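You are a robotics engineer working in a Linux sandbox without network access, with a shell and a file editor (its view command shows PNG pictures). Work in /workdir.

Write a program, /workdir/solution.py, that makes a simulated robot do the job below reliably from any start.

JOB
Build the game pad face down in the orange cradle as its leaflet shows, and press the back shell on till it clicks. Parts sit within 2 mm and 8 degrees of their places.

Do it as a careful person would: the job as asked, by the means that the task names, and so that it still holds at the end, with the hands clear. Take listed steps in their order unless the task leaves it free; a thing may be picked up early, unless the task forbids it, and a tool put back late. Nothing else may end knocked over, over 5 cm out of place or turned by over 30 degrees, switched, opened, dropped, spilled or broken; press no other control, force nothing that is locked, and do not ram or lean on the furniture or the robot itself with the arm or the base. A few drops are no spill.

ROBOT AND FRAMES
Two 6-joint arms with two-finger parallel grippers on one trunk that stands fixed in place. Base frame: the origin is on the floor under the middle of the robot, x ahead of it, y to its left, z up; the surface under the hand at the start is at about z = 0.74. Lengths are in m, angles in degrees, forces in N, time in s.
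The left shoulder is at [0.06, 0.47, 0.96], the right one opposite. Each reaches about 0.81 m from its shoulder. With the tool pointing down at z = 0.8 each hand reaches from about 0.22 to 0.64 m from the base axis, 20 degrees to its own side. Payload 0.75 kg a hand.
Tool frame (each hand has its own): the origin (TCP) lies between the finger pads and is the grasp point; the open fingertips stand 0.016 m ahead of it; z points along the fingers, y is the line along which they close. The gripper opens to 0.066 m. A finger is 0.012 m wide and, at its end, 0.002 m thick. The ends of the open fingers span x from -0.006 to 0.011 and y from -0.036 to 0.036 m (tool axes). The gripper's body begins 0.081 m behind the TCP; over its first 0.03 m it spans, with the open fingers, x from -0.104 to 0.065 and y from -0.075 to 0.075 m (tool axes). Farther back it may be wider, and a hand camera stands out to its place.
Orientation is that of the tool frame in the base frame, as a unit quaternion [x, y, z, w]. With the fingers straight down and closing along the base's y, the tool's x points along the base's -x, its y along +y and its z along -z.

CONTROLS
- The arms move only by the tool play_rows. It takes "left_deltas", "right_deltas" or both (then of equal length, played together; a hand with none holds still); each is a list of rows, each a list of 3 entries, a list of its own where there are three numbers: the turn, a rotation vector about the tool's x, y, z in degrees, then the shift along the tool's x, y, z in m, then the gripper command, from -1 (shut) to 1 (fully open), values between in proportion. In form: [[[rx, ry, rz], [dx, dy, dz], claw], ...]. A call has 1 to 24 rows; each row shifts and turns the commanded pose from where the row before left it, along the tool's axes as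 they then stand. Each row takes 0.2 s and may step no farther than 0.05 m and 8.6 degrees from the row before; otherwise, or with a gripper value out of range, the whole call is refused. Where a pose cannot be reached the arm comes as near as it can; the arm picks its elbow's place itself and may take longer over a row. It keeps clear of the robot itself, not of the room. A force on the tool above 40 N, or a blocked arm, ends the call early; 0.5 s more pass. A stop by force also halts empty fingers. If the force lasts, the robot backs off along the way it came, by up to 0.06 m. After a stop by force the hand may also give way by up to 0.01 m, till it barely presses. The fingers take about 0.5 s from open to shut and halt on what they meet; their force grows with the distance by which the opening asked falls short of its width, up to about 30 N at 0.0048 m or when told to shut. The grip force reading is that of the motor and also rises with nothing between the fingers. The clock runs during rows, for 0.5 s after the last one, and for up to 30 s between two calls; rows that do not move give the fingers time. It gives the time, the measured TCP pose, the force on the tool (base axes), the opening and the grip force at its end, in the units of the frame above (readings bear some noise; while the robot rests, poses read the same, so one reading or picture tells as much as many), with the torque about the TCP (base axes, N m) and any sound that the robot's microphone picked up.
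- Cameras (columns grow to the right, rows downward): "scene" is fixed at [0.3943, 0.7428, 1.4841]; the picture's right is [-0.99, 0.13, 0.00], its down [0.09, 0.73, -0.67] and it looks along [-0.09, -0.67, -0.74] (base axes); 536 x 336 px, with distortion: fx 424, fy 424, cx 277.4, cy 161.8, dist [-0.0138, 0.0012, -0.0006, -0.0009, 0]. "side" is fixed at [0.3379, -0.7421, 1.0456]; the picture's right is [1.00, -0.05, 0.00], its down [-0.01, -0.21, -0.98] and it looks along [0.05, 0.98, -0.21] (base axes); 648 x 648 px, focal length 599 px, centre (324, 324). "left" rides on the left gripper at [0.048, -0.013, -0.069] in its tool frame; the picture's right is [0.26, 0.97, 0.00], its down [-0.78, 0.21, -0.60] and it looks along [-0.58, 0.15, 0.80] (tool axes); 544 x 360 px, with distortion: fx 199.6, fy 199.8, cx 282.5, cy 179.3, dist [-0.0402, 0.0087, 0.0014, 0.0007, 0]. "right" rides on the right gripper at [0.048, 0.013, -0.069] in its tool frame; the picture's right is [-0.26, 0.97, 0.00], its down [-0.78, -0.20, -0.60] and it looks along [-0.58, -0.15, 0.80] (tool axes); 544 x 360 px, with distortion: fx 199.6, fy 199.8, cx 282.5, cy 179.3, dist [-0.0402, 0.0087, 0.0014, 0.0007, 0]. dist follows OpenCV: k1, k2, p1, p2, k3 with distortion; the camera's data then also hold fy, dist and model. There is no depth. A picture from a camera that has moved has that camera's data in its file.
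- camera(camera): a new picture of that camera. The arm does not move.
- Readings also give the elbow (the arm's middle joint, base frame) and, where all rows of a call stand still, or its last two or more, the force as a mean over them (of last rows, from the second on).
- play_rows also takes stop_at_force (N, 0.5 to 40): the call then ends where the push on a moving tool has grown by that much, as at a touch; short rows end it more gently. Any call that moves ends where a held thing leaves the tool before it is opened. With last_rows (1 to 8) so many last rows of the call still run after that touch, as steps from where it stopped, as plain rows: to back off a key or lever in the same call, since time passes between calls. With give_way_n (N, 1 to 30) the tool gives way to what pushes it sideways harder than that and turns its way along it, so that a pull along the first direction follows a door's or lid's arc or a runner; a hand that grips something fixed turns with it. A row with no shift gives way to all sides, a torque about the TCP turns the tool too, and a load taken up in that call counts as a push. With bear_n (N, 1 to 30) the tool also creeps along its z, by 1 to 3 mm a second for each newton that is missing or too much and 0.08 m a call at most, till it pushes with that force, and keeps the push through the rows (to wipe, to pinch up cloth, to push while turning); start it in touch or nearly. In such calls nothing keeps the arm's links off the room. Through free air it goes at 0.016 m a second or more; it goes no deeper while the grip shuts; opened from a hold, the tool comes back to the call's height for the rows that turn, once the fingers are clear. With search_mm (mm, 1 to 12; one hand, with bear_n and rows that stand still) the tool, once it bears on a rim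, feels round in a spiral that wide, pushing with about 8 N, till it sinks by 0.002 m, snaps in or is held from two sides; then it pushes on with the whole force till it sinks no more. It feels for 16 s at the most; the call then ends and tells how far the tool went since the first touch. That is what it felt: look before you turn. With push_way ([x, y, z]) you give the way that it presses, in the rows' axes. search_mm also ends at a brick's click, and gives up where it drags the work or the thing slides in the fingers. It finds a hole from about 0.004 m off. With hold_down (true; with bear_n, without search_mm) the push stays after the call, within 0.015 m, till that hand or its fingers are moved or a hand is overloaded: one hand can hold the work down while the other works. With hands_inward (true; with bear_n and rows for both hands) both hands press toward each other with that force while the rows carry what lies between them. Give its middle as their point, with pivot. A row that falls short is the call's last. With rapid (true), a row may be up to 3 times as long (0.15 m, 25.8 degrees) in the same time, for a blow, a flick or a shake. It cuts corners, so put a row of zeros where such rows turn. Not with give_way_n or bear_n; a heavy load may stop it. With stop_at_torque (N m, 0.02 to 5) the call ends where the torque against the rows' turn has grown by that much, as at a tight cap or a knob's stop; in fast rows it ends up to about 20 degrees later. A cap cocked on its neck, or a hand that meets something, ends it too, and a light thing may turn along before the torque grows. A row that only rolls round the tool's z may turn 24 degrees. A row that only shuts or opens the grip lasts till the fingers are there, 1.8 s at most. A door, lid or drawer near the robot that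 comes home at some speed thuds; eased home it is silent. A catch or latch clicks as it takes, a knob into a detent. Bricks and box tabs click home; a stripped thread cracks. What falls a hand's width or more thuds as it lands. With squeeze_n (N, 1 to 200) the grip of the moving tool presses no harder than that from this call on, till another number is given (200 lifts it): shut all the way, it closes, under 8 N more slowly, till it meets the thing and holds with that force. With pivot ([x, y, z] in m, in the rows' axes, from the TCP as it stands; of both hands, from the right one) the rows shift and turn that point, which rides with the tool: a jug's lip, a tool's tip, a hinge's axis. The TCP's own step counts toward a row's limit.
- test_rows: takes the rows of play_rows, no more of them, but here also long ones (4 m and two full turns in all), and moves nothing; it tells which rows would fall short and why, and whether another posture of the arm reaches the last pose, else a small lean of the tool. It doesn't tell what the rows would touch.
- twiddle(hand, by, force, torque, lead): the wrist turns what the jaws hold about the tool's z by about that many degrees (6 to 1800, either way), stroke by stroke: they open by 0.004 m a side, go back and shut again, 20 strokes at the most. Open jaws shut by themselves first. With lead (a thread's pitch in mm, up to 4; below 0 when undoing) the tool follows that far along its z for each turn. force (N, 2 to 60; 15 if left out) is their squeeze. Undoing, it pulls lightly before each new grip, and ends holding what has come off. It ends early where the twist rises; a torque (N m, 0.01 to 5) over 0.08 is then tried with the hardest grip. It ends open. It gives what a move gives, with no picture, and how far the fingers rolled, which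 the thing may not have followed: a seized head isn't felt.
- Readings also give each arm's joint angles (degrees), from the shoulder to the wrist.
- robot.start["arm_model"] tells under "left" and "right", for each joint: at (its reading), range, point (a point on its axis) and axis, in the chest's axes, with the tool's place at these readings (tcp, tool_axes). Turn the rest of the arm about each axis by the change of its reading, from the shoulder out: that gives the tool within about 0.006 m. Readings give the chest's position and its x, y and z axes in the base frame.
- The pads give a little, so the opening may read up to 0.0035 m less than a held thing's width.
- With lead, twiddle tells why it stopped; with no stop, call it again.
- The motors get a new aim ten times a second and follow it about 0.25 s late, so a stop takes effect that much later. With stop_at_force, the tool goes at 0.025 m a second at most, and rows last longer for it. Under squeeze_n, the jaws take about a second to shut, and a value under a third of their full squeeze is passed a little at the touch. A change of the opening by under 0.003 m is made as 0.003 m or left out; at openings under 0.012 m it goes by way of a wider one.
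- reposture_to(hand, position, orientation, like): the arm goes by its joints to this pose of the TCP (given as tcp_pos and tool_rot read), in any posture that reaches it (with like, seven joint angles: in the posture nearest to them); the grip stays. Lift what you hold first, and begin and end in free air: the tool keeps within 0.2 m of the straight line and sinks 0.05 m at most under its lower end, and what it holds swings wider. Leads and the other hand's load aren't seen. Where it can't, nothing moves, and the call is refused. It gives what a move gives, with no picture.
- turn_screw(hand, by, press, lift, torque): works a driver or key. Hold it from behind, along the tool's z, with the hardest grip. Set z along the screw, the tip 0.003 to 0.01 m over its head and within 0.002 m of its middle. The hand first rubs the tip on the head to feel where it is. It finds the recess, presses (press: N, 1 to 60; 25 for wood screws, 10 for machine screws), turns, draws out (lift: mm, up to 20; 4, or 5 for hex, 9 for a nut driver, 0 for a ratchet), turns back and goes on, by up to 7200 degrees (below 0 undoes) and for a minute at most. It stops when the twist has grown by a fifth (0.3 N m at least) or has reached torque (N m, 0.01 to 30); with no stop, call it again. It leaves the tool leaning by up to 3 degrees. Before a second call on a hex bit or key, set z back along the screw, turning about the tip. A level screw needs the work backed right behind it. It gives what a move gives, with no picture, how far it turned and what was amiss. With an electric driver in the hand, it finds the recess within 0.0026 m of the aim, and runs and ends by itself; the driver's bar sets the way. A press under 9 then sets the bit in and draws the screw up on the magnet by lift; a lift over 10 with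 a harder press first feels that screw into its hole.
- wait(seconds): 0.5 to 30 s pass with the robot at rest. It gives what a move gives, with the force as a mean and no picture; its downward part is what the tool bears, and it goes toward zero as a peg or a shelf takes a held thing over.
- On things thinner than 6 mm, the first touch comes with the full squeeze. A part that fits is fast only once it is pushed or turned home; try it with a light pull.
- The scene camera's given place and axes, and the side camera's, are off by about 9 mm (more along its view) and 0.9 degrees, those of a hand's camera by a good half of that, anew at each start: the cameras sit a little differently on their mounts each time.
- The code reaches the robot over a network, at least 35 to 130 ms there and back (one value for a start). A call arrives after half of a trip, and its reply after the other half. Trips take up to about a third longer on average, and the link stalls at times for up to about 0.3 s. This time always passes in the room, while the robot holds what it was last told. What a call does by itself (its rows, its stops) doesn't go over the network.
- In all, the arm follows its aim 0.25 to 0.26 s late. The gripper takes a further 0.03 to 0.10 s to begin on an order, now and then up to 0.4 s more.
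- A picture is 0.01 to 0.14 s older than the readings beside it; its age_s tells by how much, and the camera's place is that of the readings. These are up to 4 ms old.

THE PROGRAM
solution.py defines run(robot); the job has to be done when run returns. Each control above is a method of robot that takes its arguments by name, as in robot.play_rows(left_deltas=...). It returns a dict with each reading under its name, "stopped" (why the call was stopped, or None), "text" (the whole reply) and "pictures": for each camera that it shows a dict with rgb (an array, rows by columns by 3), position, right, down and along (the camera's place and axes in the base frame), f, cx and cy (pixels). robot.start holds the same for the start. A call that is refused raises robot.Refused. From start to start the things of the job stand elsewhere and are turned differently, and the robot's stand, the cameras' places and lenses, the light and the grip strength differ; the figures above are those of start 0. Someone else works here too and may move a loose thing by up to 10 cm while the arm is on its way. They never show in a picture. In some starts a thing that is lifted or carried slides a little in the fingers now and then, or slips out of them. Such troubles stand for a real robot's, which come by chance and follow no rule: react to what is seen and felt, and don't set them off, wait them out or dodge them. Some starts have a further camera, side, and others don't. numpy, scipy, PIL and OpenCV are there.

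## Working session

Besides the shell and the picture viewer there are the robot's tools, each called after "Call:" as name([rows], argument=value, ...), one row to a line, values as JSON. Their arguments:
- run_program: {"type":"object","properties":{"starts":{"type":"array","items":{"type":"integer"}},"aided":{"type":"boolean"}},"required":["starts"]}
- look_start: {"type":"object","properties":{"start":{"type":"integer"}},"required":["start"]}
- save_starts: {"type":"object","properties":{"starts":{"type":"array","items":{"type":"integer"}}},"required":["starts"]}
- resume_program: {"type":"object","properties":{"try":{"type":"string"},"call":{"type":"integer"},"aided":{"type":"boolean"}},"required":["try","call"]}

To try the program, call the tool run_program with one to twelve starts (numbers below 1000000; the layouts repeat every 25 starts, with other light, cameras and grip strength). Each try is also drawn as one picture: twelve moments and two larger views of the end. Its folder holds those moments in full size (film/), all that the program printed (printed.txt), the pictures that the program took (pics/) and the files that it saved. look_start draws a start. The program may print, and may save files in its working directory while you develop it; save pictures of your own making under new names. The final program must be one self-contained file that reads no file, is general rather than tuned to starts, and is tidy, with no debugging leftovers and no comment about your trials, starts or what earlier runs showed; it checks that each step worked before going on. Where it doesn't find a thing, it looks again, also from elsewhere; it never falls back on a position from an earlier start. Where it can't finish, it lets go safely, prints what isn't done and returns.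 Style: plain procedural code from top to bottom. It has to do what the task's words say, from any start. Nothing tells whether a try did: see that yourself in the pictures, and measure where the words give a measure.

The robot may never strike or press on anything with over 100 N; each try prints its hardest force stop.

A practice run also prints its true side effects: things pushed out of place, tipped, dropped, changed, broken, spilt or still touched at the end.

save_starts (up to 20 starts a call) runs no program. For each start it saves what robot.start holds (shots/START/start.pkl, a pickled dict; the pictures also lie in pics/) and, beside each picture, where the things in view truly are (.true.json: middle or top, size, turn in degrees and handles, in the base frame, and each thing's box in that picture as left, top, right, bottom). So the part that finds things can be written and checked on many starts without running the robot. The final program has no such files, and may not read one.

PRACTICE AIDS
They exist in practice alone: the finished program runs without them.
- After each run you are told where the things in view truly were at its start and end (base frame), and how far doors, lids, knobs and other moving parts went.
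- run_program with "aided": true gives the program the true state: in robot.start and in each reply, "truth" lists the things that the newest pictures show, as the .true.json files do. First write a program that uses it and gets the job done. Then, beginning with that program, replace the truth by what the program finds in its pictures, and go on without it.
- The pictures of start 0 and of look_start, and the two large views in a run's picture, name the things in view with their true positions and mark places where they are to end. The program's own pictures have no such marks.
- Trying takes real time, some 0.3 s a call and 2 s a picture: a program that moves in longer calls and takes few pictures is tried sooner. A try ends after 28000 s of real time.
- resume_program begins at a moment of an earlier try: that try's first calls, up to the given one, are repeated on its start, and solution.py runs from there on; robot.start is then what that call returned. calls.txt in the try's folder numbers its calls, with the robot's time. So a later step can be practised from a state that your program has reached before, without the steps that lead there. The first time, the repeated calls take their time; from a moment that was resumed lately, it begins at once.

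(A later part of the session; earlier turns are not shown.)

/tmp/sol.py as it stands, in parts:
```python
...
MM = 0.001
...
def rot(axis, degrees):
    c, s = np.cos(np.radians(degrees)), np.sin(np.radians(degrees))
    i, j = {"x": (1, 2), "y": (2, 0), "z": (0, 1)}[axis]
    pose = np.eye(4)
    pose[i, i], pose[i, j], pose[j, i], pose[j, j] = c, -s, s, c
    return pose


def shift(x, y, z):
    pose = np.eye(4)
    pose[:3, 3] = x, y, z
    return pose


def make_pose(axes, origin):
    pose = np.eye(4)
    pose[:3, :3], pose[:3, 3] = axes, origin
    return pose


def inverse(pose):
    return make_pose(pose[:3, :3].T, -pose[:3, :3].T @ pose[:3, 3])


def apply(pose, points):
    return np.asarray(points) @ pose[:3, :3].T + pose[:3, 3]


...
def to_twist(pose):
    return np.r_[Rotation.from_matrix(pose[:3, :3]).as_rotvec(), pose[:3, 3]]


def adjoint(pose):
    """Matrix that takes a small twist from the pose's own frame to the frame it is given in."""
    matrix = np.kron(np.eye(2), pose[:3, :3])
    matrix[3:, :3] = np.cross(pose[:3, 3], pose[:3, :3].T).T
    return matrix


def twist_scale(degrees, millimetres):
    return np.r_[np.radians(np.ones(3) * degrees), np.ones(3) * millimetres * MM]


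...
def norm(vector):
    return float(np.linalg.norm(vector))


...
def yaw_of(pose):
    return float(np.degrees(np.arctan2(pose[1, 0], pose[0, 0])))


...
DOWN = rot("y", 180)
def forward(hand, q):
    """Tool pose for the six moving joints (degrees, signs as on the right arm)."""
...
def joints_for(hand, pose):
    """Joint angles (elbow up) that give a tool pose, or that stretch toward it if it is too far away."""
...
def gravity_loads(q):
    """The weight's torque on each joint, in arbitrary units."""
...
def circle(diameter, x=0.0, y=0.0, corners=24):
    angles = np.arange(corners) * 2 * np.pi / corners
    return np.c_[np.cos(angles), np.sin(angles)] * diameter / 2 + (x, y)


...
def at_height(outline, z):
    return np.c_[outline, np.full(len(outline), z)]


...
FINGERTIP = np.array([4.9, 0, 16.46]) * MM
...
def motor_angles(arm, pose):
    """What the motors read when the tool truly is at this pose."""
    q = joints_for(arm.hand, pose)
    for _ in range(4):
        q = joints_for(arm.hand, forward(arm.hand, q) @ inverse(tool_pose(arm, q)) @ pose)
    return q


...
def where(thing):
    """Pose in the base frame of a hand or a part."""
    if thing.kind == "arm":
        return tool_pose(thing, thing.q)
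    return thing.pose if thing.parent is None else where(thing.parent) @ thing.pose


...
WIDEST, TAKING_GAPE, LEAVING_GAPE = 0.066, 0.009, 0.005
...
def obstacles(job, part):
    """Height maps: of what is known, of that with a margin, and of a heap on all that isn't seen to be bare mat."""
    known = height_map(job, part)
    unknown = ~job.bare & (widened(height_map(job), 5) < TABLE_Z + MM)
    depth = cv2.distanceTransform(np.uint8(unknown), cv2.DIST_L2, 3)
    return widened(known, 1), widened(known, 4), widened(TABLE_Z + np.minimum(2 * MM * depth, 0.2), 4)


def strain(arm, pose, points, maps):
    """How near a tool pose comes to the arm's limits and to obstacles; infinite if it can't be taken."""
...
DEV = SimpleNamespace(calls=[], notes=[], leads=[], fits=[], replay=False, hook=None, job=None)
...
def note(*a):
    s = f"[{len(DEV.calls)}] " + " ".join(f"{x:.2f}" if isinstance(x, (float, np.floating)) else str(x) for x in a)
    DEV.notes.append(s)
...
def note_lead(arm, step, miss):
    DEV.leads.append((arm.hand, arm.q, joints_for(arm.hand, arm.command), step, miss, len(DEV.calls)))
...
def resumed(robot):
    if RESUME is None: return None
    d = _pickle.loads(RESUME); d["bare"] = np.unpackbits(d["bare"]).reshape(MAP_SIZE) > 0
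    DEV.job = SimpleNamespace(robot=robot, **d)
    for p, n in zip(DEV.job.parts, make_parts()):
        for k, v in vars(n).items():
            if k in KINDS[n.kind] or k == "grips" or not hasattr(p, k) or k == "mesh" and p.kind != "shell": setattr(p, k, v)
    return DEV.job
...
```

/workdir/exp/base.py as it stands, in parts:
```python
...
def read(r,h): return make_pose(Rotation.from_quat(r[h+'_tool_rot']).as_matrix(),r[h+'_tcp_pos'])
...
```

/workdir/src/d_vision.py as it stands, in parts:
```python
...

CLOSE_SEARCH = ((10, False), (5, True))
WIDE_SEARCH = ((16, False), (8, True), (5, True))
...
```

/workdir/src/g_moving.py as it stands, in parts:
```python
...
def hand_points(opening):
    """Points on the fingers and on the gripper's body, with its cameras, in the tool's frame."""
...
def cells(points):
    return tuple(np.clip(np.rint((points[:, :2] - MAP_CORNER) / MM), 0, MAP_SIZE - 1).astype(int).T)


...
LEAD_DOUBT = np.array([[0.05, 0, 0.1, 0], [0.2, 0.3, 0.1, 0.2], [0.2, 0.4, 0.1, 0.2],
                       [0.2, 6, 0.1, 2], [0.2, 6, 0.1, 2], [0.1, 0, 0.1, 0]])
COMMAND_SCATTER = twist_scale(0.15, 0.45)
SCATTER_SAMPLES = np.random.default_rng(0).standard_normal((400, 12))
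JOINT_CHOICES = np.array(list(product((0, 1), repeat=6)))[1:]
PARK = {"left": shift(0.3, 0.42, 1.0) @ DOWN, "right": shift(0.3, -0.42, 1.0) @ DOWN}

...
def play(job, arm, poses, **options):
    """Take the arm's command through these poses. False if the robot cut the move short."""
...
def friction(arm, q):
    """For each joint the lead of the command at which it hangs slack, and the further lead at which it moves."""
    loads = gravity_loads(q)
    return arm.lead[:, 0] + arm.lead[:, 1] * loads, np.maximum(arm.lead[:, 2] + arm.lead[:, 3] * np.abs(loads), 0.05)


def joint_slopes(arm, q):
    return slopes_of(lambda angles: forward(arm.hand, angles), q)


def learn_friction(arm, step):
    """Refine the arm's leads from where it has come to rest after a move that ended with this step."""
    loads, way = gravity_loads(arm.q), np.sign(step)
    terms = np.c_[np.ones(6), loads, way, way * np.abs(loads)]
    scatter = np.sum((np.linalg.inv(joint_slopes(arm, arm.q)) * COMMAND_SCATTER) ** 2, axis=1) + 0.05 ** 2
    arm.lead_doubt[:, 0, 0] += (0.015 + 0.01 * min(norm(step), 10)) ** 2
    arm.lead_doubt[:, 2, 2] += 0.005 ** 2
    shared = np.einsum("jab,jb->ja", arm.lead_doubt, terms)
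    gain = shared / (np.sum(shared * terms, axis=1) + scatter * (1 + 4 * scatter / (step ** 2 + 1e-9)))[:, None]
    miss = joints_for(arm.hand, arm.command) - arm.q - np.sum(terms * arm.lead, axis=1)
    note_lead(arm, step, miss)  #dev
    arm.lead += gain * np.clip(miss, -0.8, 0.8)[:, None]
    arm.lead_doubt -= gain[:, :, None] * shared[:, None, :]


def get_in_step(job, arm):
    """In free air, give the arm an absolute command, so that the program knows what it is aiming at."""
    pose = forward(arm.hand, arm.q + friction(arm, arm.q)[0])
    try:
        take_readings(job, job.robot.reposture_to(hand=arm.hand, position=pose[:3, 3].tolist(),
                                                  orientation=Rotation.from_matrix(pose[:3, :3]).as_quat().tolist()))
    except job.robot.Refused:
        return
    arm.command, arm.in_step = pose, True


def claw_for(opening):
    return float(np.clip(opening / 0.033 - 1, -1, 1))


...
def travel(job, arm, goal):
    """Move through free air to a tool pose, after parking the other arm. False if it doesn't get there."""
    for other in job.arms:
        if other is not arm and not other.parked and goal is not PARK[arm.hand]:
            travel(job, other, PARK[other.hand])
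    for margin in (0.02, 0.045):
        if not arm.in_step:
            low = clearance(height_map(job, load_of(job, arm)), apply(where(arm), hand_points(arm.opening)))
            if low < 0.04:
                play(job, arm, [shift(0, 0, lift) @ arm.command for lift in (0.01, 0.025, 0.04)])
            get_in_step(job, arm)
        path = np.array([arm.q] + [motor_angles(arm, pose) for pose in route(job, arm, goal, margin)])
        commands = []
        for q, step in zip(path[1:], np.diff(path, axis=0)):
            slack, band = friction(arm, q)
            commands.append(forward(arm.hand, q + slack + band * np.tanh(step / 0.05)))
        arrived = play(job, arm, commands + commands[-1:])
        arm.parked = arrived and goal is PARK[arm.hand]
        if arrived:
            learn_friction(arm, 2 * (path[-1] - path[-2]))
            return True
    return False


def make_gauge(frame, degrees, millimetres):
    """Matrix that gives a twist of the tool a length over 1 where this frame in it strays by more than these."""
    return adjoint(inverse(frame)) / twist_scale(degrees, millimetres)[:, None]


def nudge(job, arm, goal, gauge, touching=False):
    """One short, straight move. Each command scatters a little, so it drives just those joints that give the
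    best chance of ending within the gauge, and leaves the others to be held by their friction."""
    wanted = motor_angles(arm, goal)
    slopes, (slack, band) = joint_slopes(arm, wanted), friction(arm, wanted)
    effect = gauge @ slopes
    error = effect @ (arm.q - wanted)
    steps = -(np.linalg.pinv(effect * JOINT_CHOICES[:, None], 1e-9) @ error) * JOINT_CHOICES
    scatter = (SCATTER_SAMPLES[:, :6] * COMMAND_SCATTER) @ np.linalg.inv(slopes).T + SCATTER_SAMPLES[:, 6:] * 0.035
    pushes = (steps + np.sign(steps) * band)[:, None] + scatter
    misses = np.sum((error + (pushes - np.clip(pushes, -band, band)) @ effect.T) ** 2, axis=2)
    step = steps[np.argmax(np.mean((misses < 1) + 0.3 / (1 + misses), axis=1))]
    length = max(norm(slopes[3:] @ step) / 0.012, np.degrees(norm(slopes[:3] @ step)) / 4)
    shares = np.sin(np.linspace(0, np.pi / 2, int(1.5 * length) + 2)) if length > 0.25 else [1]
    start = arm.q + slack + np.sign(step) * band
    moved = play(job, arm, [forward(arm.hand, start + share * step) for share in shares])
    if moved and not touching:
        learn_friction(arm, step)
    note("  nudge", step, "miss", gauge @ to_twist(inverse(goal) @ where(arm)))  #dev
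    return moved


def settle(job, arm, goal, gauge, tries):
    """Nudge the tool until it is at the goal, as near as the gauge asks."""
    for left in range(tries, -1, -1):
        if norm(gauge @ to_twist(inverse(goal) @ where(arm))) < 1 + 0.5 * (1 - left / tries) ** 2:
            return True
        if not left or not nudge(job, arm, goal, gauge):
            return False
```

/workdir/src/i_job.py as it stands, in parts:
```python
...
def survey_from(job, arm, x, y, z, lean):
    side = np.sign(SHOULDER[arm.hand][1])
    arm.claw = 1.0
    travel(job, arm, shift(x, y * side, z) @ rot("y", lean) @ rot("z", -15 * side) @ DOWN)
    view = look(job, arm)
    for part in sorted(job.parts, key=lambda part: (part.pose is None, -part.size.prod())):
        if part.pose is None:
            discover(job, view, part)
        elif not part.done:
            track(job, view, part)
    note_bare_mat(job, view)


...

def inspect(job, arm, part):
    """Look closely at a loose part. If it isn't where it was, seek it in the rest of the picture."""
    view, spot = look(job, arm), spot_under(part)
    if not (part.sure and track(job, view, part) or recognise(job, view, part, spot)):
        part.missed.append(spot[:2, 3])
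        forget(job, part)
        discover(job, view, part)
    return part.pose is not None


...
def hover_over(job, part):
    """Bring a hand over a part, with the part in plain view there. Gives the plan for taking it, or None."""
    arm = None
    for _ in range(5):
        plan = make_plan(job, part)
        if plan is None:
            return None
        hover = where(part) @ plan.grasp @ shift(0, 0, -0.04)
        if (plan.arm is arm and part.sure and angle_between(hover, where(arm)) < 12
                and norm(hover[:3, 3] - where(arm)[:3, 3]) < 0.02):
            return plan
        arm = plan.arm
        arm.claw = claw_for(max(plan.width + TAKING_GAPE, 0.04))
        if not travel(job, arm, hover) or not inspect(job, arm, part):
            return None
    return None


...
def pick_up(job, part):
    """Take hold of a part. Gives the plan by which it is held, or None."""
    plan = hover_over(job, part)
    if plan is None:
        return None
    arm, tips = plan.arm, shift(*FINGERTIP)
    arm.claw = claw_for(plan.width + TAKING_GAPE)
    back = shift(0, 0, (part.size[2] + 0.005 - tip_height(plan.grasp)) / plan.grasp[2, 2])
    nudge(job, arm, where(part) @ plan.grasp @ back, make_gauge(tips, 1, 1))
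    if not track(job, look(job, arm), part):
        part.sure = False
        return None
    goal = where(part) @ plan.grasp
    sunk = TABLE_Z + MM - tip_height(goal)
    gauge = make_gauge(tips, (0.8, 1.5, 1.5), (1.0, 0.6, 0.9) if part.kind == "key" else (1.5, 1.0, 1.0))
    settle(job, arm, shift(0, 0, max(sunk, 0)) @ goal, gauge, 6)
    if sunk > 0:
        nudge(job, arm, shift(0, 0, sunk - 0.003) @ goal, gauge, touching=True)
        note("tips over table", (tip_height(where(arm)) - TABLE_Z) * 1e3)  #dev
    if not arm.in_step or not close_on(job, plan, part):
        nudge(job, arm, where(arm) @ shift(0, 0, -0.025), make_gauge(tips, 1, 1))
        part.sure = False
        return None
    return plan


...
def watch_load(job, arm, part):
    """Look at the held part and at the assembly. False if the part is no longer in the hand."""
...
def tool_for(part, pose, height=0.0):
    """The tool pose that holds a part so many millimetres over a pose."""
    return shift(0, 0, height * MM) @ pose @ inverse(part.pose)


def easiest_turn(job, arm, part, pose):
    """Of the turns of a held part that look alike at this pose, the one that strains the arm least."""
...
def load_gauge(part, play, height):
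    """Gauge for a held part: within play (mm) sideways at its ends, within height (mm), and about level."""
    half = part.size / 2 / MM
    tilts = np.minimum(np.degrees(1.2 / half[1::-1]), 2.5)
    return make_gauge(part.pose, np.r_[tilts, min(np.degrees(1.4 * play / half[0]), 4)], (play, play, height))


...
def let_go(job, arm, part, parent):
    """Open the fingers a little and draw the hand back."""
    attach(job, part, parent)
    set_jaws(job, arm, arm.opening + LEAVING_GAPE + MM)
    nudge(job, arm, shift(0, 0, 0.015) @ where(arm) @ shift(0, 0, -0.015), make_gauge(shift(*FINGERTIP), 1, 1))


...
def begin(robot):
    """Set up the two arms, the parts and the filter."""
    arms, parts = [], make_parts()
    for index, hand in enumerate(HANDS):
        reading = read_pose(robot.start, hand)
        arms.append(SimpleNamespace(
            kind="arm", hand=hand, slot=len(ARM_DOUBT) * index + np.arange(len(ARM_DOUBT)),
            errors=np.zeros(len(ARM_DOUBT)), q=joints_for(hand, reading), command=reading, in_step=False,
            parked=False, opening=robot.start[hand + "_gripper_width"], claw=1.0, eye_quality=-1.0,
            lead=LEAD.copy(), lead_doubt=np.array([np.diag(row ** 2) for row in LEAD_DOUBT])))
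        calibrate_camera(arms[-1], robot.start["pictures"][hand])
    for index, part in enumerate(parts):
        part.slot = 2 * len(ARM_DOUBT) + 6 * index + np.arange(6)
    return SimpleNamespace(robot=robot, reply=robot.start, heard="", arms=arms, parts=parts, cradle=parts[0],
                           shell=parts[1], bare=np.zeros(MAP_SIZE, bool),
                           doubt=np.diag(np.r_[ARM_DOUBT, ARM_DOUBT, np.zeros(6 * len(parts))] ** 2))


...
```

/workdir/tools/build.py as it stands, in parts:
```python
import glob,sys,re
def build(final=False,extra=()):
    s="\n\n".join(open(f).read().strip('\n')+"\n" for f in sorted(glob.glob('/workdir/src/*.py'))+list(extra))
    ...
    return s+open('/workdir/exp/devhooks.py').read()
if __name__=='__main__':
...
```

Call:
run_program(starts=[10,1], aided=true)

```text
start 10: the program ran to its end; ended at 113 s after 77 calls; force stops 0; side effects: none; picture: runs/013_start10/film.png
truly, at the start (base frame, m): front shell middle [0.365, 0.121, 0.752], turned -84.0 degrees; direction key middle [0.503, 0.241, 0.747], turned 47.0 degrees; pad button middle [0.547, -0.167, 0.747], turned 11.0 degrees; pad button middle [0.473, 0.186, 0.747], turned 175.0 degrees; pad button middle [0.538, -0.095, 0.747], turned -76.0 degrees; pad button middle [0.499, -0.12, 0.747], turned -124.0 degrees; menu key middle [0.56, 0.156, 0.747], turned -169.0 degrees; menu key middle [0.403, 0.353, 0.747], turned 153.0 degrees; direction contact pad middle [0.335, 0.258, 0.742], turned -112.0 degrees; button contact pad middle [0.286, 0.165, 0.742], turned -85.0 degrees; menu contact pad middle [0.255, 0.057, 0.747], turned -93.0 degrees; pad circuit board middle [0.248, -0.063, 0.751], turned -88.0 degrees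; back shell middle [0.358, -0.09, 0.748], turned 84.0 degrees; clock oscillator middle [0.415, -0.275, 0.751], turned -90.0 degrees; program chip middle [0.47, -0.275, 0.749], turned -90.0 degrees; relay middle [0.415, -0.34, 0.758], turned -90.0 degrees
truly, at the end (base frame, m): front shell middle [0.365, 0.121, 0.752], turned -84.0 degrees; direction key middle [0.503, 0.241, 0.747], turned 47.0 degrees; pad button middle [0.547, -0.167, 0.747], turned 11.0 degrees; pad button middle [0.473, 0.186, 0.747], turned 175.0 degrees; pad button middle [0.538, -0.095, 0.747], turned -76.0 degrees; pad button middle [0.499, -0.12, 0.747], turned -124.0 degrees; menu key middle [0.56, 0.156, 0.747], turned -169.0 degrees; menu key middle [0.403, 0.353, 0.747], turned 153.0 degrees; direction contact pad middle [0.335, 0.258, 0.742], turned -112.0 degrees; button contact pad middle [0.286, 0.165, 0.742], turned -85.0 degrees; menu contact pad middle [0.255, 0.057, 0.747], turned -93.0 degrees; pad circuit board middle [0.248, -0.063, 0.751], turned -88.0 degrees; back shell middle [0.358, -0.09, 0.748], turned 84.0 degrees; leaflet middle [0.727, 0.084, 0.873], turned -100.0 degrees; pink cloth middle [0.466, 0.483, 0.759], its own corners [[0.438, 0.445, 0.741], [0.393, 0.515, 0.76], [0.396, 0.458, 0.757], [0.597, 0.42, 0.757]], 23% lying open; program chip middle [0.47, -0.275, 0.749], turned -90.0 degrees
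q [ 48.99  41.93  66.11 -12.71  62.57  53.94] down [ 0.    0.71  0.69 -0.16 -1.37  0.35] band [0.29 0.79 0.34 0.19 0.18 0.27]
a mean [-0.89 -0.51 -1.75] std [1.49 0.75 1.46]
b mean [ 0.02 -1.05 -1.31] std [0.93 0.57 1.46]
bear 3 6 from [-0.46  0.14 -1.61] moved [  1.7   -0.22 -14.77] again [  1.96  -0.91 -13.84] t 1.7999999999999972
bear 5 4 from [-1.69 -2.3   0.43] moved [  0.22   0.06 -10.8 ] again [  0.63  -1.39 -10.91] t 1.3999999999999986
bear 8 3 from [-0.2  -1.07 -0.58] moved [ 0.48  0.23 -9.09] again [ 0.64 -0.38 -9.3 ] t 1.1999999999999957
bear 3 10 from [-0.59 -1.44 -3.91] moved [  2.48  -0.14 -28.06] again [  2.01  -0.07 -27.25] t 2.6000000000000014
q [ 47.62  67.68  19.34  18.64  73.22 -44.67] down [-0.   -0.69  3.29  0.25 -2.47 -0.87] band [0.29 0.89 0.36 0.19 0.18 0.3 ]
a mean [-8.91  0.94  3.57] std [1.36 0.31 5.68]
b mean [-8.25 -0.52  0.68] std [0.63 0.74 5.25]
bear 3 6 from [-6.71  1.38 15.01] moved [ -1.5   -0.86 -33.42] again [ -2.19  -2.52 -35.64] t 1.7999999999999972
bear 5 4 from [-9.47 -0.63 -5.71] moved [ 2.73  0.02 -3.27] again [ 1.83 -0.06 -3.94] t 1.5
bear 8 3 from [-9.11 -0.88 -3.58] moved [ 1.44  0.1  -6.86] again [ 0.32  1.75 -9.17] t 1.2000000000000028
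bear 3 10 from [-8.62 -0.39 -0.06] moved [  4.68   0.42 -14.8 ] again [  1.68   2.13 -27.85] t 2.5999999999999943

start 1: the program ran to its end; ended at 111 s after 77 calls; force stops 0; side effects: none; picture: runs/013_start1/film.png
truly, at the start (base frame, m): front shell middle [0.358, 0.082, 0.752], turned -96.0 degrees; direction key middle [0.479, 0.237, 0.747], turned -80.0 degrees; pad button middle [0.227, -0.079, 0.747], turned 67.0 degrees; pad button middle [0.455, 0.12, 0.747], turned -156.0 degrees; pad button middle [0.354, -0.24, 0.747], turned 46.0 degrees; pad button middle [0.513, -0.125, 0.747], turned -52.0 degrees; menu key middle [0.323, 0.219, 0.747], turned 103.0 degrees; menu key middle [0.557, 0.007, 0.747], turned 53.0 degrees; direction contact pad middle [0.263, 0.099, 0.75], turned -70.0 degrees; button contact pad middle [0.279, 0.027, 0.75], turned -87.0 degrees; menu contact pad middle [0.247, -0.031, 0.742], turned -111.0 degrees; pad circuit board middle [0.265, -0.186, 0.753], turned -73.0 degrees; back shell middle [0.358, -0.111, 0.748], turned 88.0 degrees; pink cloth middle [0.466, 0.383, 0.759], its own corners [[0.438, 0.345, 0.741], [0.393, 0.415, 0.76], [0.396, 0.358, 0.757], [0.597, 0.32, 0.757]], 23% lying open; leaflet middle [0.729, 0.019, 0.873], turned -77.0 degrees; clock oscillator middle [0.415, -0.375, 0.751], turned -90.0 degrees
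truly, at the end (base frame, m): front shell middle [0.358, 0.082, 0.752], turned -96.0 degrees; direction key middle [0.479, 0.237, 0.747], turned -80.0 degrees; pad button middle [0.227, -0.079, 0.747], turned 67.0 degrees; pad button middle [0.455, 0.12, 0.747], turned -156.0 degrees; pad button middle [0.354, -0.24, 0.747], turned 46.0 degrees; pad button middle [0.513, -0.125, 0.747], turned -52.0 degrees; menu key middle [0.323, 0.219, 0.747], turned 103.0 degrees; menu key middle [0.557, 0.007, 0.747], turned 53.0 degrees; direction contact pad middle [0.263, 0.099, 0.75], turned -70.0 degrees; button contact pad middle [0.279, 0.027, 0.75], turned -87.0 degrees; menu contact pad middle [0.247, -0.031, 0.742], turned -111.0 degrees; pad circuit board middle [0.265, -0.186, 0.753], turned -73.0 degrees; back shell middle [0.358, -0.111, 0.748], turned 88.0 degrees; leaflet middle [0.729, 0.019, 0.873], turned -77.0 degrees; contact cleaner can middle [0.283, 0.615, 0.792], turned -90.0 degrees; pink cloth middle [0.466, 0.383, 0.759], its own corners [[0.438, 0.345, 0.741], [0.393, 0.415, 0.76], [0.396, 0.358, 0.757], [0.597, 0.32, 0.757]], 23% lying open
q [ 48.99  41.93  66.11 -12.71  62.57  53.94] down [ 0.    0.71  0.69 -0.16 -1.37  0.35] band [0.26 0.69 0.29 0.17 0.22 0.3 ]
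a mean [ 0.27 -0.16  1.57] std [0.72 0.48 1.02]
b mean [ 0.54 -0.61  2.03] std [0.45 0.31 0.91]
bear 3 6 from [ 1.56 -0.59  2.95] moved [  0.49   0.11 -17.09] again [  0.25   0.1  -17.57] t 1.7000000000000028
bear 5 4 from [ 0.76 -1.17  1.52] moved [  0.52  -0.14 -10.89] again [  0.47   0.08 -10.59] t 1.3999999999999986
bear 8 3 from [ 1.14 -0.35  2.96] moved [ -0.73  -0.23 -10.  ] again [-0.29 -0.19 -9.91] t 1.2000000000000028
bear 3 10 from [ 0.53 -0.48  2.16] moved [  0.84   0.01 -29.09] again [  1.17  -0.23 -29.39] t 2.6000000000000014
q [ 47.62  67.68  19.34  18.64  73.22 -44.67] down [-0.   -0.69  3.29  0.25 -2.47 -0.87] band [0.26 0.77 0.31 0.16 0.22 0.29]
a mean [-7.32 -0.45  4.15] std [1.04 0.38 5.62]
b mean [-7.86 -0.24  1.3 ] std [1.12 0.48 6.33]
bear 3 6 from [-7.26  0.51 -1.49] moved [ 1.79 -0.09 -8.4 ] again [  1.25  -0.03 -11.9 ] t 1.7000000000000028
bear 5 4 from [-8.26 -0.41  3.14] moved [  1.23  -0.26 -10.85] again [ -1.    -0.59 -17.95] t 1.2999999999999972
bear 8 3 from [-7.44 -0.47 -1.19] moved [-0.28 -0.28 -9.2 ] again [ -0.78  -0.16 -10.25] t 1.2000000000000028
bear 3 10 from [-7.28 -0.03  2.99] moved [  3.57   0.05 -16.61] again [  0.2    0.35 -34.18] t 2.6000000000000085
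```

```bash
cd /workdir; tail -n3 runs/013*/notes.txt | cut -c1-300
```

```text
==> runs/013_start1/notes.txt <==
[0] eye left 0.98 0.87 [1.09 1.13 1.08]
[0] eye right 0.93 0.83 [0.95 0.98 0.96]
[77] real 69.33 cpu 3.98

==> runs/013_start10/notes.txt <==
[0] eye left 1.00 0.89 [0.85 0.92 0.94]
[0] eye right 0.98 0.84 [0.93 0.98 1.02]
[77] real 69.86 cpu 3.76
```

```bash
cd /workdir && export OMP_NUM_THREADS=1 OPENBLAS_NUM_THREADS=1 && cp -r src /tmp/src_v1 && python - <<'E'
s=open('src/g_moving.py').read()
s=s.replace('''COMMAND_SCATTER = twist_scale(0.15, 0.45)
SCATTER_SAMPLES = np.random.default_rng(0).standard_normal((400, 12))
JOINT_CHOICES = np.array(list(product((0, 1), repeat=6)))[1:]
''','''COMMAND_SCATTER = twist_scale(0.17, 0.5)
UP = np.array([0.0, 0.0, 1.0])
''')
a=s.index('def learn_friction');b=s.index('def get_in_step')
s=s[:a]+'''def learn_friction(arm, ways):
    """Refine the arm's leads from where it has come to rest, its joints having last turned these ways (-1 to 1)."""
    loads = gravity_loads(arm.q)
    terms = (np.eye(6)[..., None] * np.c_[np.ones(6), loads, ways, ways * np.abs(loads)]).reshape(6, -1)
    scatter = np.linalg.inv(joint_slopes(arm, arm.q)) * COMMAND_SCATTER
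    noise = scatter @ scatter.T + np.diag((0.04 + friction(arm, arm.q)[1] * (1.08 - np.abs(ways))) ** 2)
    arm.lead_doubt[::4, ::4] += np.eye(6) * (0.01 + 0.01 * min(norm(arm.q - arm.learnt_at), 10)) ** 2
    shared = arm.lead_doubt @ terms.T
    gain = shared @ np.linalg.inv(terms @ shared + noise)
    miss = joints_for(arm.hand, arm.command) - arm.q - terms @ arm.lead.ravel()
    note_lead(arm, ways, miss)  #dev
    arm.lead += (gain @ miss).reshape(6, 4) / max(1, np.abs(miss).max())
    arm.lead_doubt -= gain @ shared.T
    arm.learnt_at = arm.q


'''+s[b:]
s=s.replace("learn_friction(arm, 2 * (path[-1] - path[-2]))","learn_friction(arm, np.tanh((path[-1] - path[-2]) / 0.3))")
a=s.index('def make_gauge')
s=s[:a]+'''def glide_path(arm, goal, upward):
    """The direction, near upward, from which to come to a pose so that steering makes the joints turn back least,
    and how the joints turn (degrees per mm) on the way in."""
    slopes = joint_slopes(arm, motor_angles(arm, goal))
    rates = -np.linalg.inv(slopes)[:, 3:] @ goal[:3, :3].T * MM
    ring = at_height(circle(2, corners=16), 0)

    def lost_motion(way):
        turns = np.vstack([way + 0.25 * ring, [upward] * 8]) @ rates.T
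        return np.linalg.norm((turns * (turns * (rates @ way) < 0)) @ slopes[3:].T, axis=1).sum()

    way = min(np.vstack([upward + 0.2 * ring, upward + 0.3 * ring]), key=lost_motion)
    return way, rates @ way


def approach(job, arm, goal, rates):
    """Come to a near pose with a short run-up, so that every joint ends turning the way of its rate."""
    if not arm.in_step:
        get_in_step(job, arm)
    q, ways = motor_angles(arm, goal), np.sign(rates)
    slack, band = friction(arm, q)
    back = q - 5 * rates - 0.25 * ways
    start = back + np.sign(back - arm.q) * band
    if play(job, arm, [forward(arm.hand, angles + slack) for angles in
                       (start, start, (back + 2 * q) / 3 + ways * band, q + ways * band)]):
        learn_friction(arm, ways)


def creep(job, arm, way, rows, force=3):
    """Let the tool creep along a direction, 1 mm in one row and 3 mm in each further one, or until it bears."""
    before = where(arm)
    play(job, arm, [arm.command] * rows, bear_n=force, push_way=(way @ before[:3, :3] / norm(way)).tolist())
    if not job.reply["stopped"]:
        arm.command = shift(*(where(arm) - before)[:3, 3]) @ arm.command
    arm.in_step = False


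def steer(job, arm, point, target, upward):
    """Creep down until a point that rides with the tool is level with the target. Gives by how much it misses."""
    for _ in range(9):
        way = target - apply(where(arm), point)
        depth = -way @ upward
        aside = way + depth * upward
        note("  steer", depth * 1e3, aside * 1e3)  #dev
        if depth < 0.3 * MM:
            break
        creep(job, arm, aside - max(depth - 0.5 * MM, MM, 1.2 * norm(aside)) * upward, 1 + (depth > 5.5 * MM))
    return aside
'''
open('src/g_moving.py','w').write(s)
s=open('src/i_job.py').read()
s=s.replace("lead_doubt=np.array([np.diag(row ** 2) for row in LEAD_DOUBT])))","lead_doubt=np.diag(LEAD_DOUBT.ravel() ** 2), learnt_at=np.zeros(6)))")
open('src/i_job.py','w').write(s)
E
cat > exp/e7.py <<'E'
def run(robot):
    job = begin(robot); DEV.job = job
    arm = job.arms[int(robot.start['left_tcp_pos'][0]*1e4)%2]; sd = 1 if arm.hand == 'right' else -1
    for yaw, lean, x, y in ((0, -10, .46, -.07), (90, -19, .47, -.05), (50, -30, .51, -.0), (0, 0, .46, -.16)):
        goal = shift(x, y * sd, .83) @ rot("z", yaw * sd) @ rot("y", lean) @ DOWN
        way, rates = glide_path(arm, goal, UP)
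        travel(job, arm, shift(*way * .025) @ goal)
        print("q", motor_angles(arm, goal), "way", way, "rates", rates * 10)
        tip = np.array([0, 0, .025]); aim = apply(goal, tip)
        def err(): return (apply(where(arm), tip) - aim) * 1e3
        for k in range(5):
            approach(job, arm, shift(*way * .007) @ goal, rates); a = err() - way * 7; n = len(DEV.calls); r = to_twist(inverse(goal) @ where(arm))[:3] * 57.3
            steer(job, arm, tip, aim, UP); b = err(); n = len(DEV.calls) - n
            creep(job, arm, -UP, 2); c = err()
            print(" ", a.round(1), r.round(1), n, b, c, to_twist(inverse(goal) @ where(arm))[2:3] * 57.3)
E
python tools/build.py exp/e7.py
```

```text
1577 lines
```

Call:
run_program(starts=[10,1], aided=true)

```text
start 10: the program ran to its end; ended at 144 s after 133 calls; force stops 0; side effects: none; picture: runs/014_start10/film.png
truly, at the start (base frame, m): front shell middle [0.365, 0.121, 0.752], turned -84.0 degrees; direction key middle [0.503, 0.241, 0.747], turned 47.0 degrees; pad button middle [0.547, -0.167, 0.747], turned 11.0 degrees; pad button middle [0.473, 0.186, 0.747], turned 175.0 degrees; pad button middle [0.538, -0.095, 0.747], turned -76.0 degrees; pad button middle [0.499, -0.12, 0.747], turned -124.0 degrees; menu key middle [0.56, 0.156, 0.747], turned -169.0 degrees; menu key middle [0.403, 0.353, 0.747], turned 153.0 degrees; direction contact pad middle [0.335, 0.258, 0.742], turned -112.0 degrees; button contact pad middle [0.286, 0.165, 0.742], turned -85.0 degrees; menu contact pad middle [0.255, 0.057, 0.747], turned -93.0 degrees; pad circuit board middle [0.248, -0.063, 0.751], turned -88.0 degrees; back shell middle [0.358, -0.09, 0.748], turned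 84.0 degrees; clock oscillator middle [0.415, -0.275, 0.751], turned -90.0 degrees; program chip middle [0.47, -0.275, 0.749], turned -90.0 degrees; relay middle [0.415, -0.34, 0.758], turned -90.0 degrees
truly, at the end (base frame, m): front shell middle [0.365, 0.121, 0.752], turned -84.0 degrees; direction key middle [0.503, 0.241, 0.747], turned 47.0 degrees; pad button middle [0.547, -0.167, 0.747], turned 11.0 degrees; pad button middle [0.473, 0.186, 0.747], turned 175.0 degrees; pad button middle [0.538, -0.095, 0.747], turned -76.0 degrees; pad button middle [0.499, -0.12, 0.747], turned -124.0 degrees; menu key middle [0.56, 0.156, 0.747], turned -169.0 degrees; menu key middle [0.403, 0.353, 0.747], turned 153.0 degrees; direction contact pad middle [0.335, 0.258, 0.742], turned -112.0 degrees; button contact pad middle [0.286, 0.165, 0.742], turned -85.0 degrees; menu contact pad middle [0.255, 0.057, 0.747], turned -93.0 degrees; pad circuit board middle [0.248, -0.063, 0.751], turned -88.0 degrees; back shell middle [0.358, -0.09, 0.748], turned 84.0 degrees; memory module middle [0.36, -0.435, 0.757], turned -90.0 degrees; memory module middle [0.415, -0.435, 0.757], turned -90.0 degrees; leaflet middle [0.727, 0.084, 0.873], turned -100.0 degrees
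q [-47.65  46.37  63.03   8.2   64.06 -50.82] way [-0.11 -0.28  1.  ] rates [ 0.29  0.5   1.06  0.07 -1.59  0.05]
  [ 0.3 -2.9  3.9] [ 0.6 -0.4 -0. ] 6 [ 0.12  0.68 -1.21] [ 0.22  0.87 -4.91] [0.06]
  [-1.1 -0.9  2.1] [ 0.  -0.1  0.3] 4 [-0.6   0.23 -0.96] [ 0.49 -0.62 -3.94] [0.46]
  [0.3 0.9 1.3] [-0.1 -0.3 -0.1] 4 [-0.71  0.83 -2.64] [ 0.23  0.79 -5.43] [0.02]
  [-0.  -1.4 -1. ] [ 0.1 -0.1  0.1] 3 [ 0.24  1.   -0.65] [ 0.49  0.79 -5.14] [0.11]
  [1.3 1.  2.1] [-0.1 -0.1  0. ] 3 [-0.51  0.38  0.06] [-0.21  0.38 -4.14] [0.25]
q [-40.86  47.2   63.04 -16.84  58.2   56.61] way [0.28 0.11 1.  ] rates [-0.28  0.52  1.03 -0.22 -1.56  0.23]
  [ 0.4 -0.9  1. ] [-0.1  0.  -0.1] 3 [-1.06  0.98 -1.72] [-0.47  0.32 -4.19] [-0.4]
  [-4.   2.7 -3. ] [ 0.5  0.5 -0.2] 3 [-3.1   3.65 -1.69] [-1.27  2.2  -4.16] [-0.24]
  [ 1.7  1.6 -0.9] [0.2 0.1 0.1] 3 [-0.37  0.02 -0.49] [ 0.49 -0.44 -3.17] [0.08]
  [-0.4 -1.7 -0.3] [-0.1 -0.3  0.1] 3 [ 0.22 -0.13 -0.44] [ 0.32 -0.13 -4.44] [0.09]
  [1.4 0.5 2.6] [-0.3 -0.1 -0.1] 4 [-0.19  0.05 -0.57] [ 0.41 -0.31 -4.45] [-0.16]
q [-45.57  50.64  59.6   -3.45  39.89   6.49] way [-0.11 -0.28  1.  ] rates [ 0.29  0.59  0.88 -0.33 -1.45  0.56]
  [-0.2  0.2 -1.2] [ 0.1 -0.4 -0.2] 2 [-0.19  0.3  -0.37] [-0.1   0.56 -5.3 ] [-0.05]
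  [ 2.2  0.6 -0.1] [ 0.  -0.1 -0. ] 2 [-0.33  0.4   0.11] [-0.36  0.33 -4.81] [-0.08]
  [-1.9 -1.8  0.5] [0.2 0.1 0.2] 4 [-0.64  0.3  -0.39] [-0.44  0.2  -4.29] [0.17]
  [ 0.4 -0.9  1. ] [0.1 0.  0.1] 3 [ 0.35  0.37 -0.18] [ 0.5   0.49 -3.57] [0.09]
  [-0.7 -0.3 -0.9] [ 0.  -0.   0.4] 3 [ 0.22  0.43 -0.18] [ 0.43  1.03 -4.48] [0.01]
q [-37.85  38.78  76.7    0.    64.52 -37.85] way [0.28 0.11 1.  ] rates [-0.3   0.61  0.98  0.   -1.59 -0.3 ]
  [1.3 0.6 0.4] [ 0.3 -0.1 -0.3] 3 [ 0.05 -0.03  0.1 ] [-0.05 -0.13 -2.8 ] [-0.34]
  [-0.7 -1.8  0.5] [ 0.  -0.1  0.1] 4 [-0.26  0.2  -0.2 ] [ 0.09 -0.1  -3.4 ] [0.11]
  [-0.1  0.1  0.9] [ 0.  0. -0.] 3 [-0.84  0.99 -0.31] [-0.19  0.45 -3.6 ] [-0.]
  [ 0.6 -0.5  1. ] [ 0.1  0.1 -0.1] 4 [ 0.36 -0.14 -0.5 ] [ 0.16 -0.04 -4.2 ] [-0.23]
  [-0.6 -2.2 -0.2] [ 0.   0.1 -0. ] 3 [-0.99  0.45 -0.8 ] [-0.15 -0.2  -3.3 ] [-0.]

start 1: the program ran to its end; ended at 129 s after 124 calls; force stops 0; side effects: none; picture: runs/014_start1/film.png
truly, at the start (base frame, m): front shell middle [0.358, 0.082, 0.752], turned -96.0 degrees; direction key middle [0.479, 0.237, 0.747], turned -80.0 degrees; pad button middle [0.227, -0.079, 0.747], turned 67.0 degrees; pad button middle [0.455, 0.12, 0.747], turned -156.0 degrees; pad button middle [0.354, -0.24, 0.747], turned 46.0 degrees; pad button middle [0.513, -0.125, 0.747], turned -52.0 degrees; menu key middle [0.323, 0.219, 0.747], turned 103.0 degrees; menu key middle [0.557, 0.007, 0.747], turned 53.0 degrees; direction contact pad middle [0.263, 0.099, 0.75], turned -70.0 degrees; button contact pad middle [0.279, 0.027, 0.75], turned -87.0 degrees; menu contact pad middle [0.247, -0.031, 0.742], turned -111.0 degrees; pad circuit board middle [0.265, -0.186, 0.753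], turned -73.0 degrees; back shell middle [0.358, -0.111, 0.748], turned 88.0 degrees; pink cloth middle [0.466, 0.383, 0.759], its own corners [[0.438, 0.345, 0.741], [0.393, 0.415, 0.76], [0.396, 0.358, 0.757], [0.597, 0.32, 0.757]], 23% lying open; leaflet middle [0.729, 0.019, 0.873], turned -77.0 degrees; clock oscillator middle [0.415, -0.375, 0.751], turned -90.0 degrees
truly, at the end (base frame, m): front shell middle [0.358, 0.082, 0.752], turned -96.0 degrees; direction key middle [0.479, 0.237, 0.747], turned -80.0 degrees; pad button middle [0.227, -0.079, 0.747], turned 67.0 degrees; pad button middle [0.455, 0.12, 0.747], turned -156.0 degrees; pad button middle [0.354, -0.24, 0.747], turned 46.0 degrees; pad button middle [0.513, -0.125, 0.747], turned -52.0 degrees; menu key middle [0.323, 0.219, 0.747], turned 103.0 degrees; menu key middle [0.557, 0.007, 0.747], turned 53.0 degrees; direction contact pad middle [0.263, 0.099, 0.75], turned -70.0 degrees; button contact pad middle [0.279, 0.027, 0.75], turned -87.0 degrees; menu contact pad middle [0.247, -0.031, 0.742], turned -111.0 degrees; pad circuit board middle [0.265, -0.186, 0.753], turned -73.0 degrees; back shell middle [0.358, -0.111, 0.748], turned 88.0 degrees; program chip middle [0.47, -0.375, 0.749], turned -90.0 degrees; clock oscillator middle [0.415, -0.375, 0.751], turned -90.0 degrees; sound chip middle [0.525, -0.4, 0.749], turned -90.0 degrees
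q [47.65 46.37 63.03 -8.2  64.06 50.82] way [-0.11  0.28  1.  ] rates [-0.29  0.5   1.06 -0.07 -1.59 -0.05]
  [1.  0.3 0.2] [-0.2 -0.3  0. ] 3 [-0.47 -0.16 -0.53] [-0.53 -1.01 -4.32] [0.02]
  [ 0.3 -0.5  0.5] [ 0.1 -0.1  0.2] 3 [-0.16 -1.   -0.05] [-0.1  -0.73 -5.36] [-0.03]
  [ 0.4 -1.  -0.5] [ 0.1 -0.2  0.1] 3 [ 0.63 -0.11  0.27] [ 0.77 -0.2  -4.42] [-0.]
  [ 0.5 -0.3  0.5] [-0.  -0.1 -0.2] 2 [-0.81  0.17  0.16] [ 0.03  0.52 -2.53] [-0.46]
  [ 0.4 -0.1  0.3] [-0.1 -0.1  0.1] 2 [-0.96  0.2   0.05] [-0.86 -0.09 -3.35] [-0.11]
q [ 40.86  47.2   63.04  16.84  58.2  -56.61] way [ 0.28 -0.11  1.  ] rates [ 0.28  0.52  1.03  0.22 -1.56 -0.23]
  [ 1.2 -0.7  0.4] [ 0.2 -0.2  0.1] 4 [-0.63  0.3  -0.35] [-1.49 -0.36 -7.17] [0.08]
  [-0.5 -0.6 -0.4] [-0.1  0.2 -0.1] 2 [0.22 0.03 0.08] [ 0.39  0.88 -3.29] [-0.08]
  [0.2 0.7 0.8] [ 0.2 -0.1  0.1] 3 [-0.22 -0.36 -0.07] [-0.34  0.08 -5.16] [0.31]
  [-1.3 -0.1 -1.6] [-0.1  0.  -0.1] 4 [ 0.69 -0.46  0.03] [-0.15  0.27 -4.26] [-0.23]
  [ 0.2 -0.4  0.3] [0.2 0.1 0.1] 3 [-0.51 -0.52 -0.79] [-0.47 -0.38 -4.58] [-0.01]
q [45.57 50.64 59.6   3.45 39.89 -6.49] way [-0.11  0.28  1.  ] rates [-0.29  0.59  0.88  0.33 -1.45 -0.56]
  [0.3 0.4 0.8] [ 0.1 -0.5 -0.3] 3 [-0.59 -0.5  -2.17] [-0.59 -0.6  -6.57] [0.01]
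  [-0.2  0.3  0.4] [ 0.1 -0.   0.1] 2 [-0.37  0.37  0.12] [ 0.01  0.5  -3.17] [0.01]
  [ 0.8 -0.3 -0. ] [-0.  -0.3  0.1] 3 [-0.06 -0.45 -0.23] [ 0.08 -0.14 -4.91] [0.12]
  [-0.6  0.2 -0.6] [-0.   0.1 -0.1] 3 [-0.82  0.06 -1.5 ] [-0.52  0.26 -5.  ] [-0.2]
  [0.2 0.  0.9] [-0.1  0.1  0.2] 3 [-0.3   0.37 -0.53] [ 0.14  0.7  -4.6 ] [0.21]
q [37.85 38.78 76.7  -0.   64.52 37.85] way [ 0.28 -0.11  1.  ] rates [ 0.3   0.61  0.98 -0.   -1.59  0.3 ]
  [-0.3 -0.4 -0.8] [-0.  -0.1  0.2] 3 [-0.56 -0.85 -1.1 ] [-0.16 -0.3  -3.8 ] [0.11]
  [0.7 1.2 0.3] [-0.2 -0.2  0.2] 3 [-0.91  0.34  0.2 ] [-0.41  0.74 -3.5 ] [0.23]
  [ 0.5 -0.1  0.2] [-0.   0.   0.2] 3 [-0.95  0.35 -1.3 ] [-0.75  1.1  -4.4 ] [0.11]
  [-0.2 -0.1 -0.1] [0.2 0.1 0.1] 3 [0.1  0.21 0.2 ] [-0.8  -0.29 -3.9 ] [-0.11]
  [ 1.  -0.4  0. ] [ 0.1 -0.1 -0.1] 3 [-0.45 -0.04 -0.7 ] [-0.6  -0.39 -4.3 ] [-0.11]
```

```bash
cd /workdir && export OMP_NUM_THREADS=1 OPENBLAS_NUM_THREADS=1
python - <<'E'
s=open('src/g_moving.py').read()
a=s.index('def glide_path')
s=s[:a]+'''def make_gauge(frame, degrees, millimetres):
    """Matrix that gives a twist of the tool a length over 1 where this frame in it strays by more than these."""
    return adjoint(inverse(frame)) / twist_scale(degrees, millimetres)[:, None]


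def nudge(job, arm, goal, free=True):
    """One short, straight move. False if the robot cut it short."""
    wanted = motor_angles(arm, goal)
    slopes, (slack, band), step = joint_slopes(arm, wanted), friction(arm, wanted), wanted - arm.q
    length = max(norm(slopes[3:] @ step) / 0.012, np.degrees(norm(slopes[:3] @ step)) / 4)
    shares = np.sin(np.linspace(0, np.pi / 2, int(1.5 * length) + 2)) if length > 0.25 else [1]
    ways = np.tanh(1.5 * step / np.linalg.norm(np.linalg.inv(slopes) * COMMAND_SCATTER, axis=1))
    moved = play(job, arm, [forward(arm.hand, wanted + slack + ways * band + (share - 1) * step) for share in shares])
    if moved and free and arm.in_step:
        learn_friction(arm, ways)
    note("  nudge", step, "miss", (apply(where(arm), FINGERTIP) - apply(goal, FINGERTIP)) * 1e3)  #dev
    return moved


def settle(job, arm, goal, gauge, tries):
    """In free air, nudge the tool until it is at the goal, as near as the gauge asks."""
    if not arm.in_step:
        get_in_step(job, arm)
    for left in range(tries, -1, -1):
        if norm(gauge @ to_twist(inverse(goal) @ where(arm))) < 1 + 0.5 * (1 - left / tries) ** 2:
            return True
        if not left or not nudge(job, arm, goal):
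            return False


def creep(job, arm, way, rows, force, **options):
    """Let the tool creep along a direction, 1 mm in one row and 3 mm in each further one, or until it bears."""
    before = where(arm)
    if play(job, arm, [arm.command] * rows, bear_n=force, push_way=(way @ before[:3, :3]).tolist(), **options):
        arm.command = shift(*(where(arm) - before)[:3, 3]) @ arm.command
    arm.in_step = False
'''
open('src/g_moving.py','w').write(s)

s=open('src/i_job.py').read()
s=s.replace("nudge(job, arm, where(part) @ plan.grasp @ back, make_gauge(tips, 1, 1))","nudge(job, arm, where(part) @ plan.grasp @ back)")
s=s.replace("nudge(job, arm, shift(0, 0, sunk - 0.003) @ goal, gauge, touching=True)","creep(job, arm, -UP, 3, 2)")
s=s.replace("if not arm.in_step or not close_on","if not close_on")
s=s.replace("nudge(job, arm, where(arm) @ shift(0, 0, -0.025), make_gauge(tips, 1, 1))","nudge(job, arm, where(arm) @ shift(0, 0, -0.025))")
s=s.replace("@ shift(0, 0, -0.015), make_gauge(shift(*FINGERTIP), 1, 1))","@ shift(0, 0, -0.015))")
s=s.replace('''def inspect(job, arm, part):''','''def side_view(job, arm, part, like):
    """A tool pose, turned about like this one, from which the camera sees a part closely and aslant."""
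    maps, points = obstacles(job, None), hand_points(WIDEST)
    fingers = apply(arm.eye, points)
    fingers /= np.linalg.norm(fingers, axis=1, keepdims=True)
    middle, choices = apply(where(part), part.size * UP / 2), []
    for bearing, distance, tip in product(range(0, 360, 20), (0.14, 0.16, 0.18), (0, -15, 15)):
        axes, way = like @ rot("y", tip), (rot("z", bearing) @ rot("y", 42))[:3, 2]
        pose = make_pose((axes @ inverse(arm.eye))[:3, :3], middle + distance * way) @ arm.eye
        ray = apply(arm.eye @ inverse(pose), middle) / distance
        if abs(ray[0]) < ray[2] and -0.6 < ray[1] / ray[2] < 0.35 and np.max(fingers @ ray) < np.cos(np.radians(14)):
            behind = job.bare[cells(middle - np.outer(np.arange(5, 45) * MM, way))]
            choices.append((strain(arm, shift(0, 0, -0.022) @ pose, points, maps) + 25 * distance + abs(tip) / 50
                            + norm(ray[:2]) - 2 * behind.mean(), pose))
    cost, pose = min(choices, key=lambda choice: choice[0], default=(np.inf, None))
    return pose if cost < np.inf else like


def inspect(job, arm, part):''')
s=s.replace('''        arm.claw = claw_for(max(plan.width + TAKING_GAPE, 0.04))
        if not travel(job, arm, hover) or''','''        arm.claw = 1.0
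        if not part.sure and part.size[0] < 0.1:
            hover = side_view(job, arm, part, hover)
        if not travel(job, arm, hover) or''')
open('src/i_job.py','w').write(s)
E
cat > exp/e8.py <<'E'
def run(robot):
    job = resumed(robot)
    for arm in job.arms: arm.lead_doubt = np.diag(LEAD_DOUBT.ravel() ** 2) / 4; arm.learnt_at = arm.q
    rng = np.random.default_rng(1)
    for part in (job.parts[4], job.parts[5], job.parts[3]):
        plan = pick_up(job, part); arm = plan.arm; base = job.shell
        seat = part.seat @ easiest_turn(job, arm, part, shift(0, 0, part.let_go * MM) @ where(base) @ part.seat)
        travel(job, arm, tool_for(part, where(base) @ seat, part.gate + 25)); watch_load(job, arm, part)
        def off(): return (to_twist(inverse(where(base) @ seat) @ where(part)) * _U).round(1)
        print(part.name, [(t['yaw']) for t in DEV.calls[-1][2]['truth'] if t['centre'][2] > .775], yaw_of(where(part)))
        for mode, r in product("AB", (0, 0, 1, 1, 2)):
            nudge(job, arm, tool_for(part, where(base) @ seat, part.gate + 7))
            held = part.pose; ok = watch_load(job, arm, part)
            tr = [(t['yaw'], t['tilt']) for t in DEV.calls[-1][2]['truth'] if .8 > t['centre'][2] > .765]
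            a = rng.uniform(0, 6.28); d = shift(r * MM * np.cos(a), r * MM * np.sin(a), 0); n = len(DEV.calls)
            settle(job, arm, d @ tool_for(part, where(base) @ seat, part.gate + 2.5), load_gauge(part, .6, 2), 6); n = len(DEV.calls) - n
            o = off(); t = job.reply["time_s"]
            if mode == "A": creep(job, arm, -UP, 5, 1)
            else: creep(job, arm, -UP, 3, 3, search_mm=3)
            print(mode, r, "slip", ok, (to_twist(inverse(held) @ part.pose) * _U).round(1), tr, n, o[3:], off()[3:], job.reply[arm.hand + "_contact_force"], round(job.reply["time_s"] - t, 1), job.reply["stopped"])
        let_go(job, arm, part, base)
E
python - <<'E'
s=open('/workdir/src/d_vision.py').read()
s=s.replace("CLOSE_SEARCH = ((10, False), (5, True))","CLOSE_SEARCH = ((10, True), (5, True))")
open('/workdir/src/d_vision.py','w').write(s)
E
python tools/build.py exp/e8.py runs/012_start10/ck_2.pkl
```

```text
resume at call ['44', '60.1', 's', 'camera']
1593 lines
```

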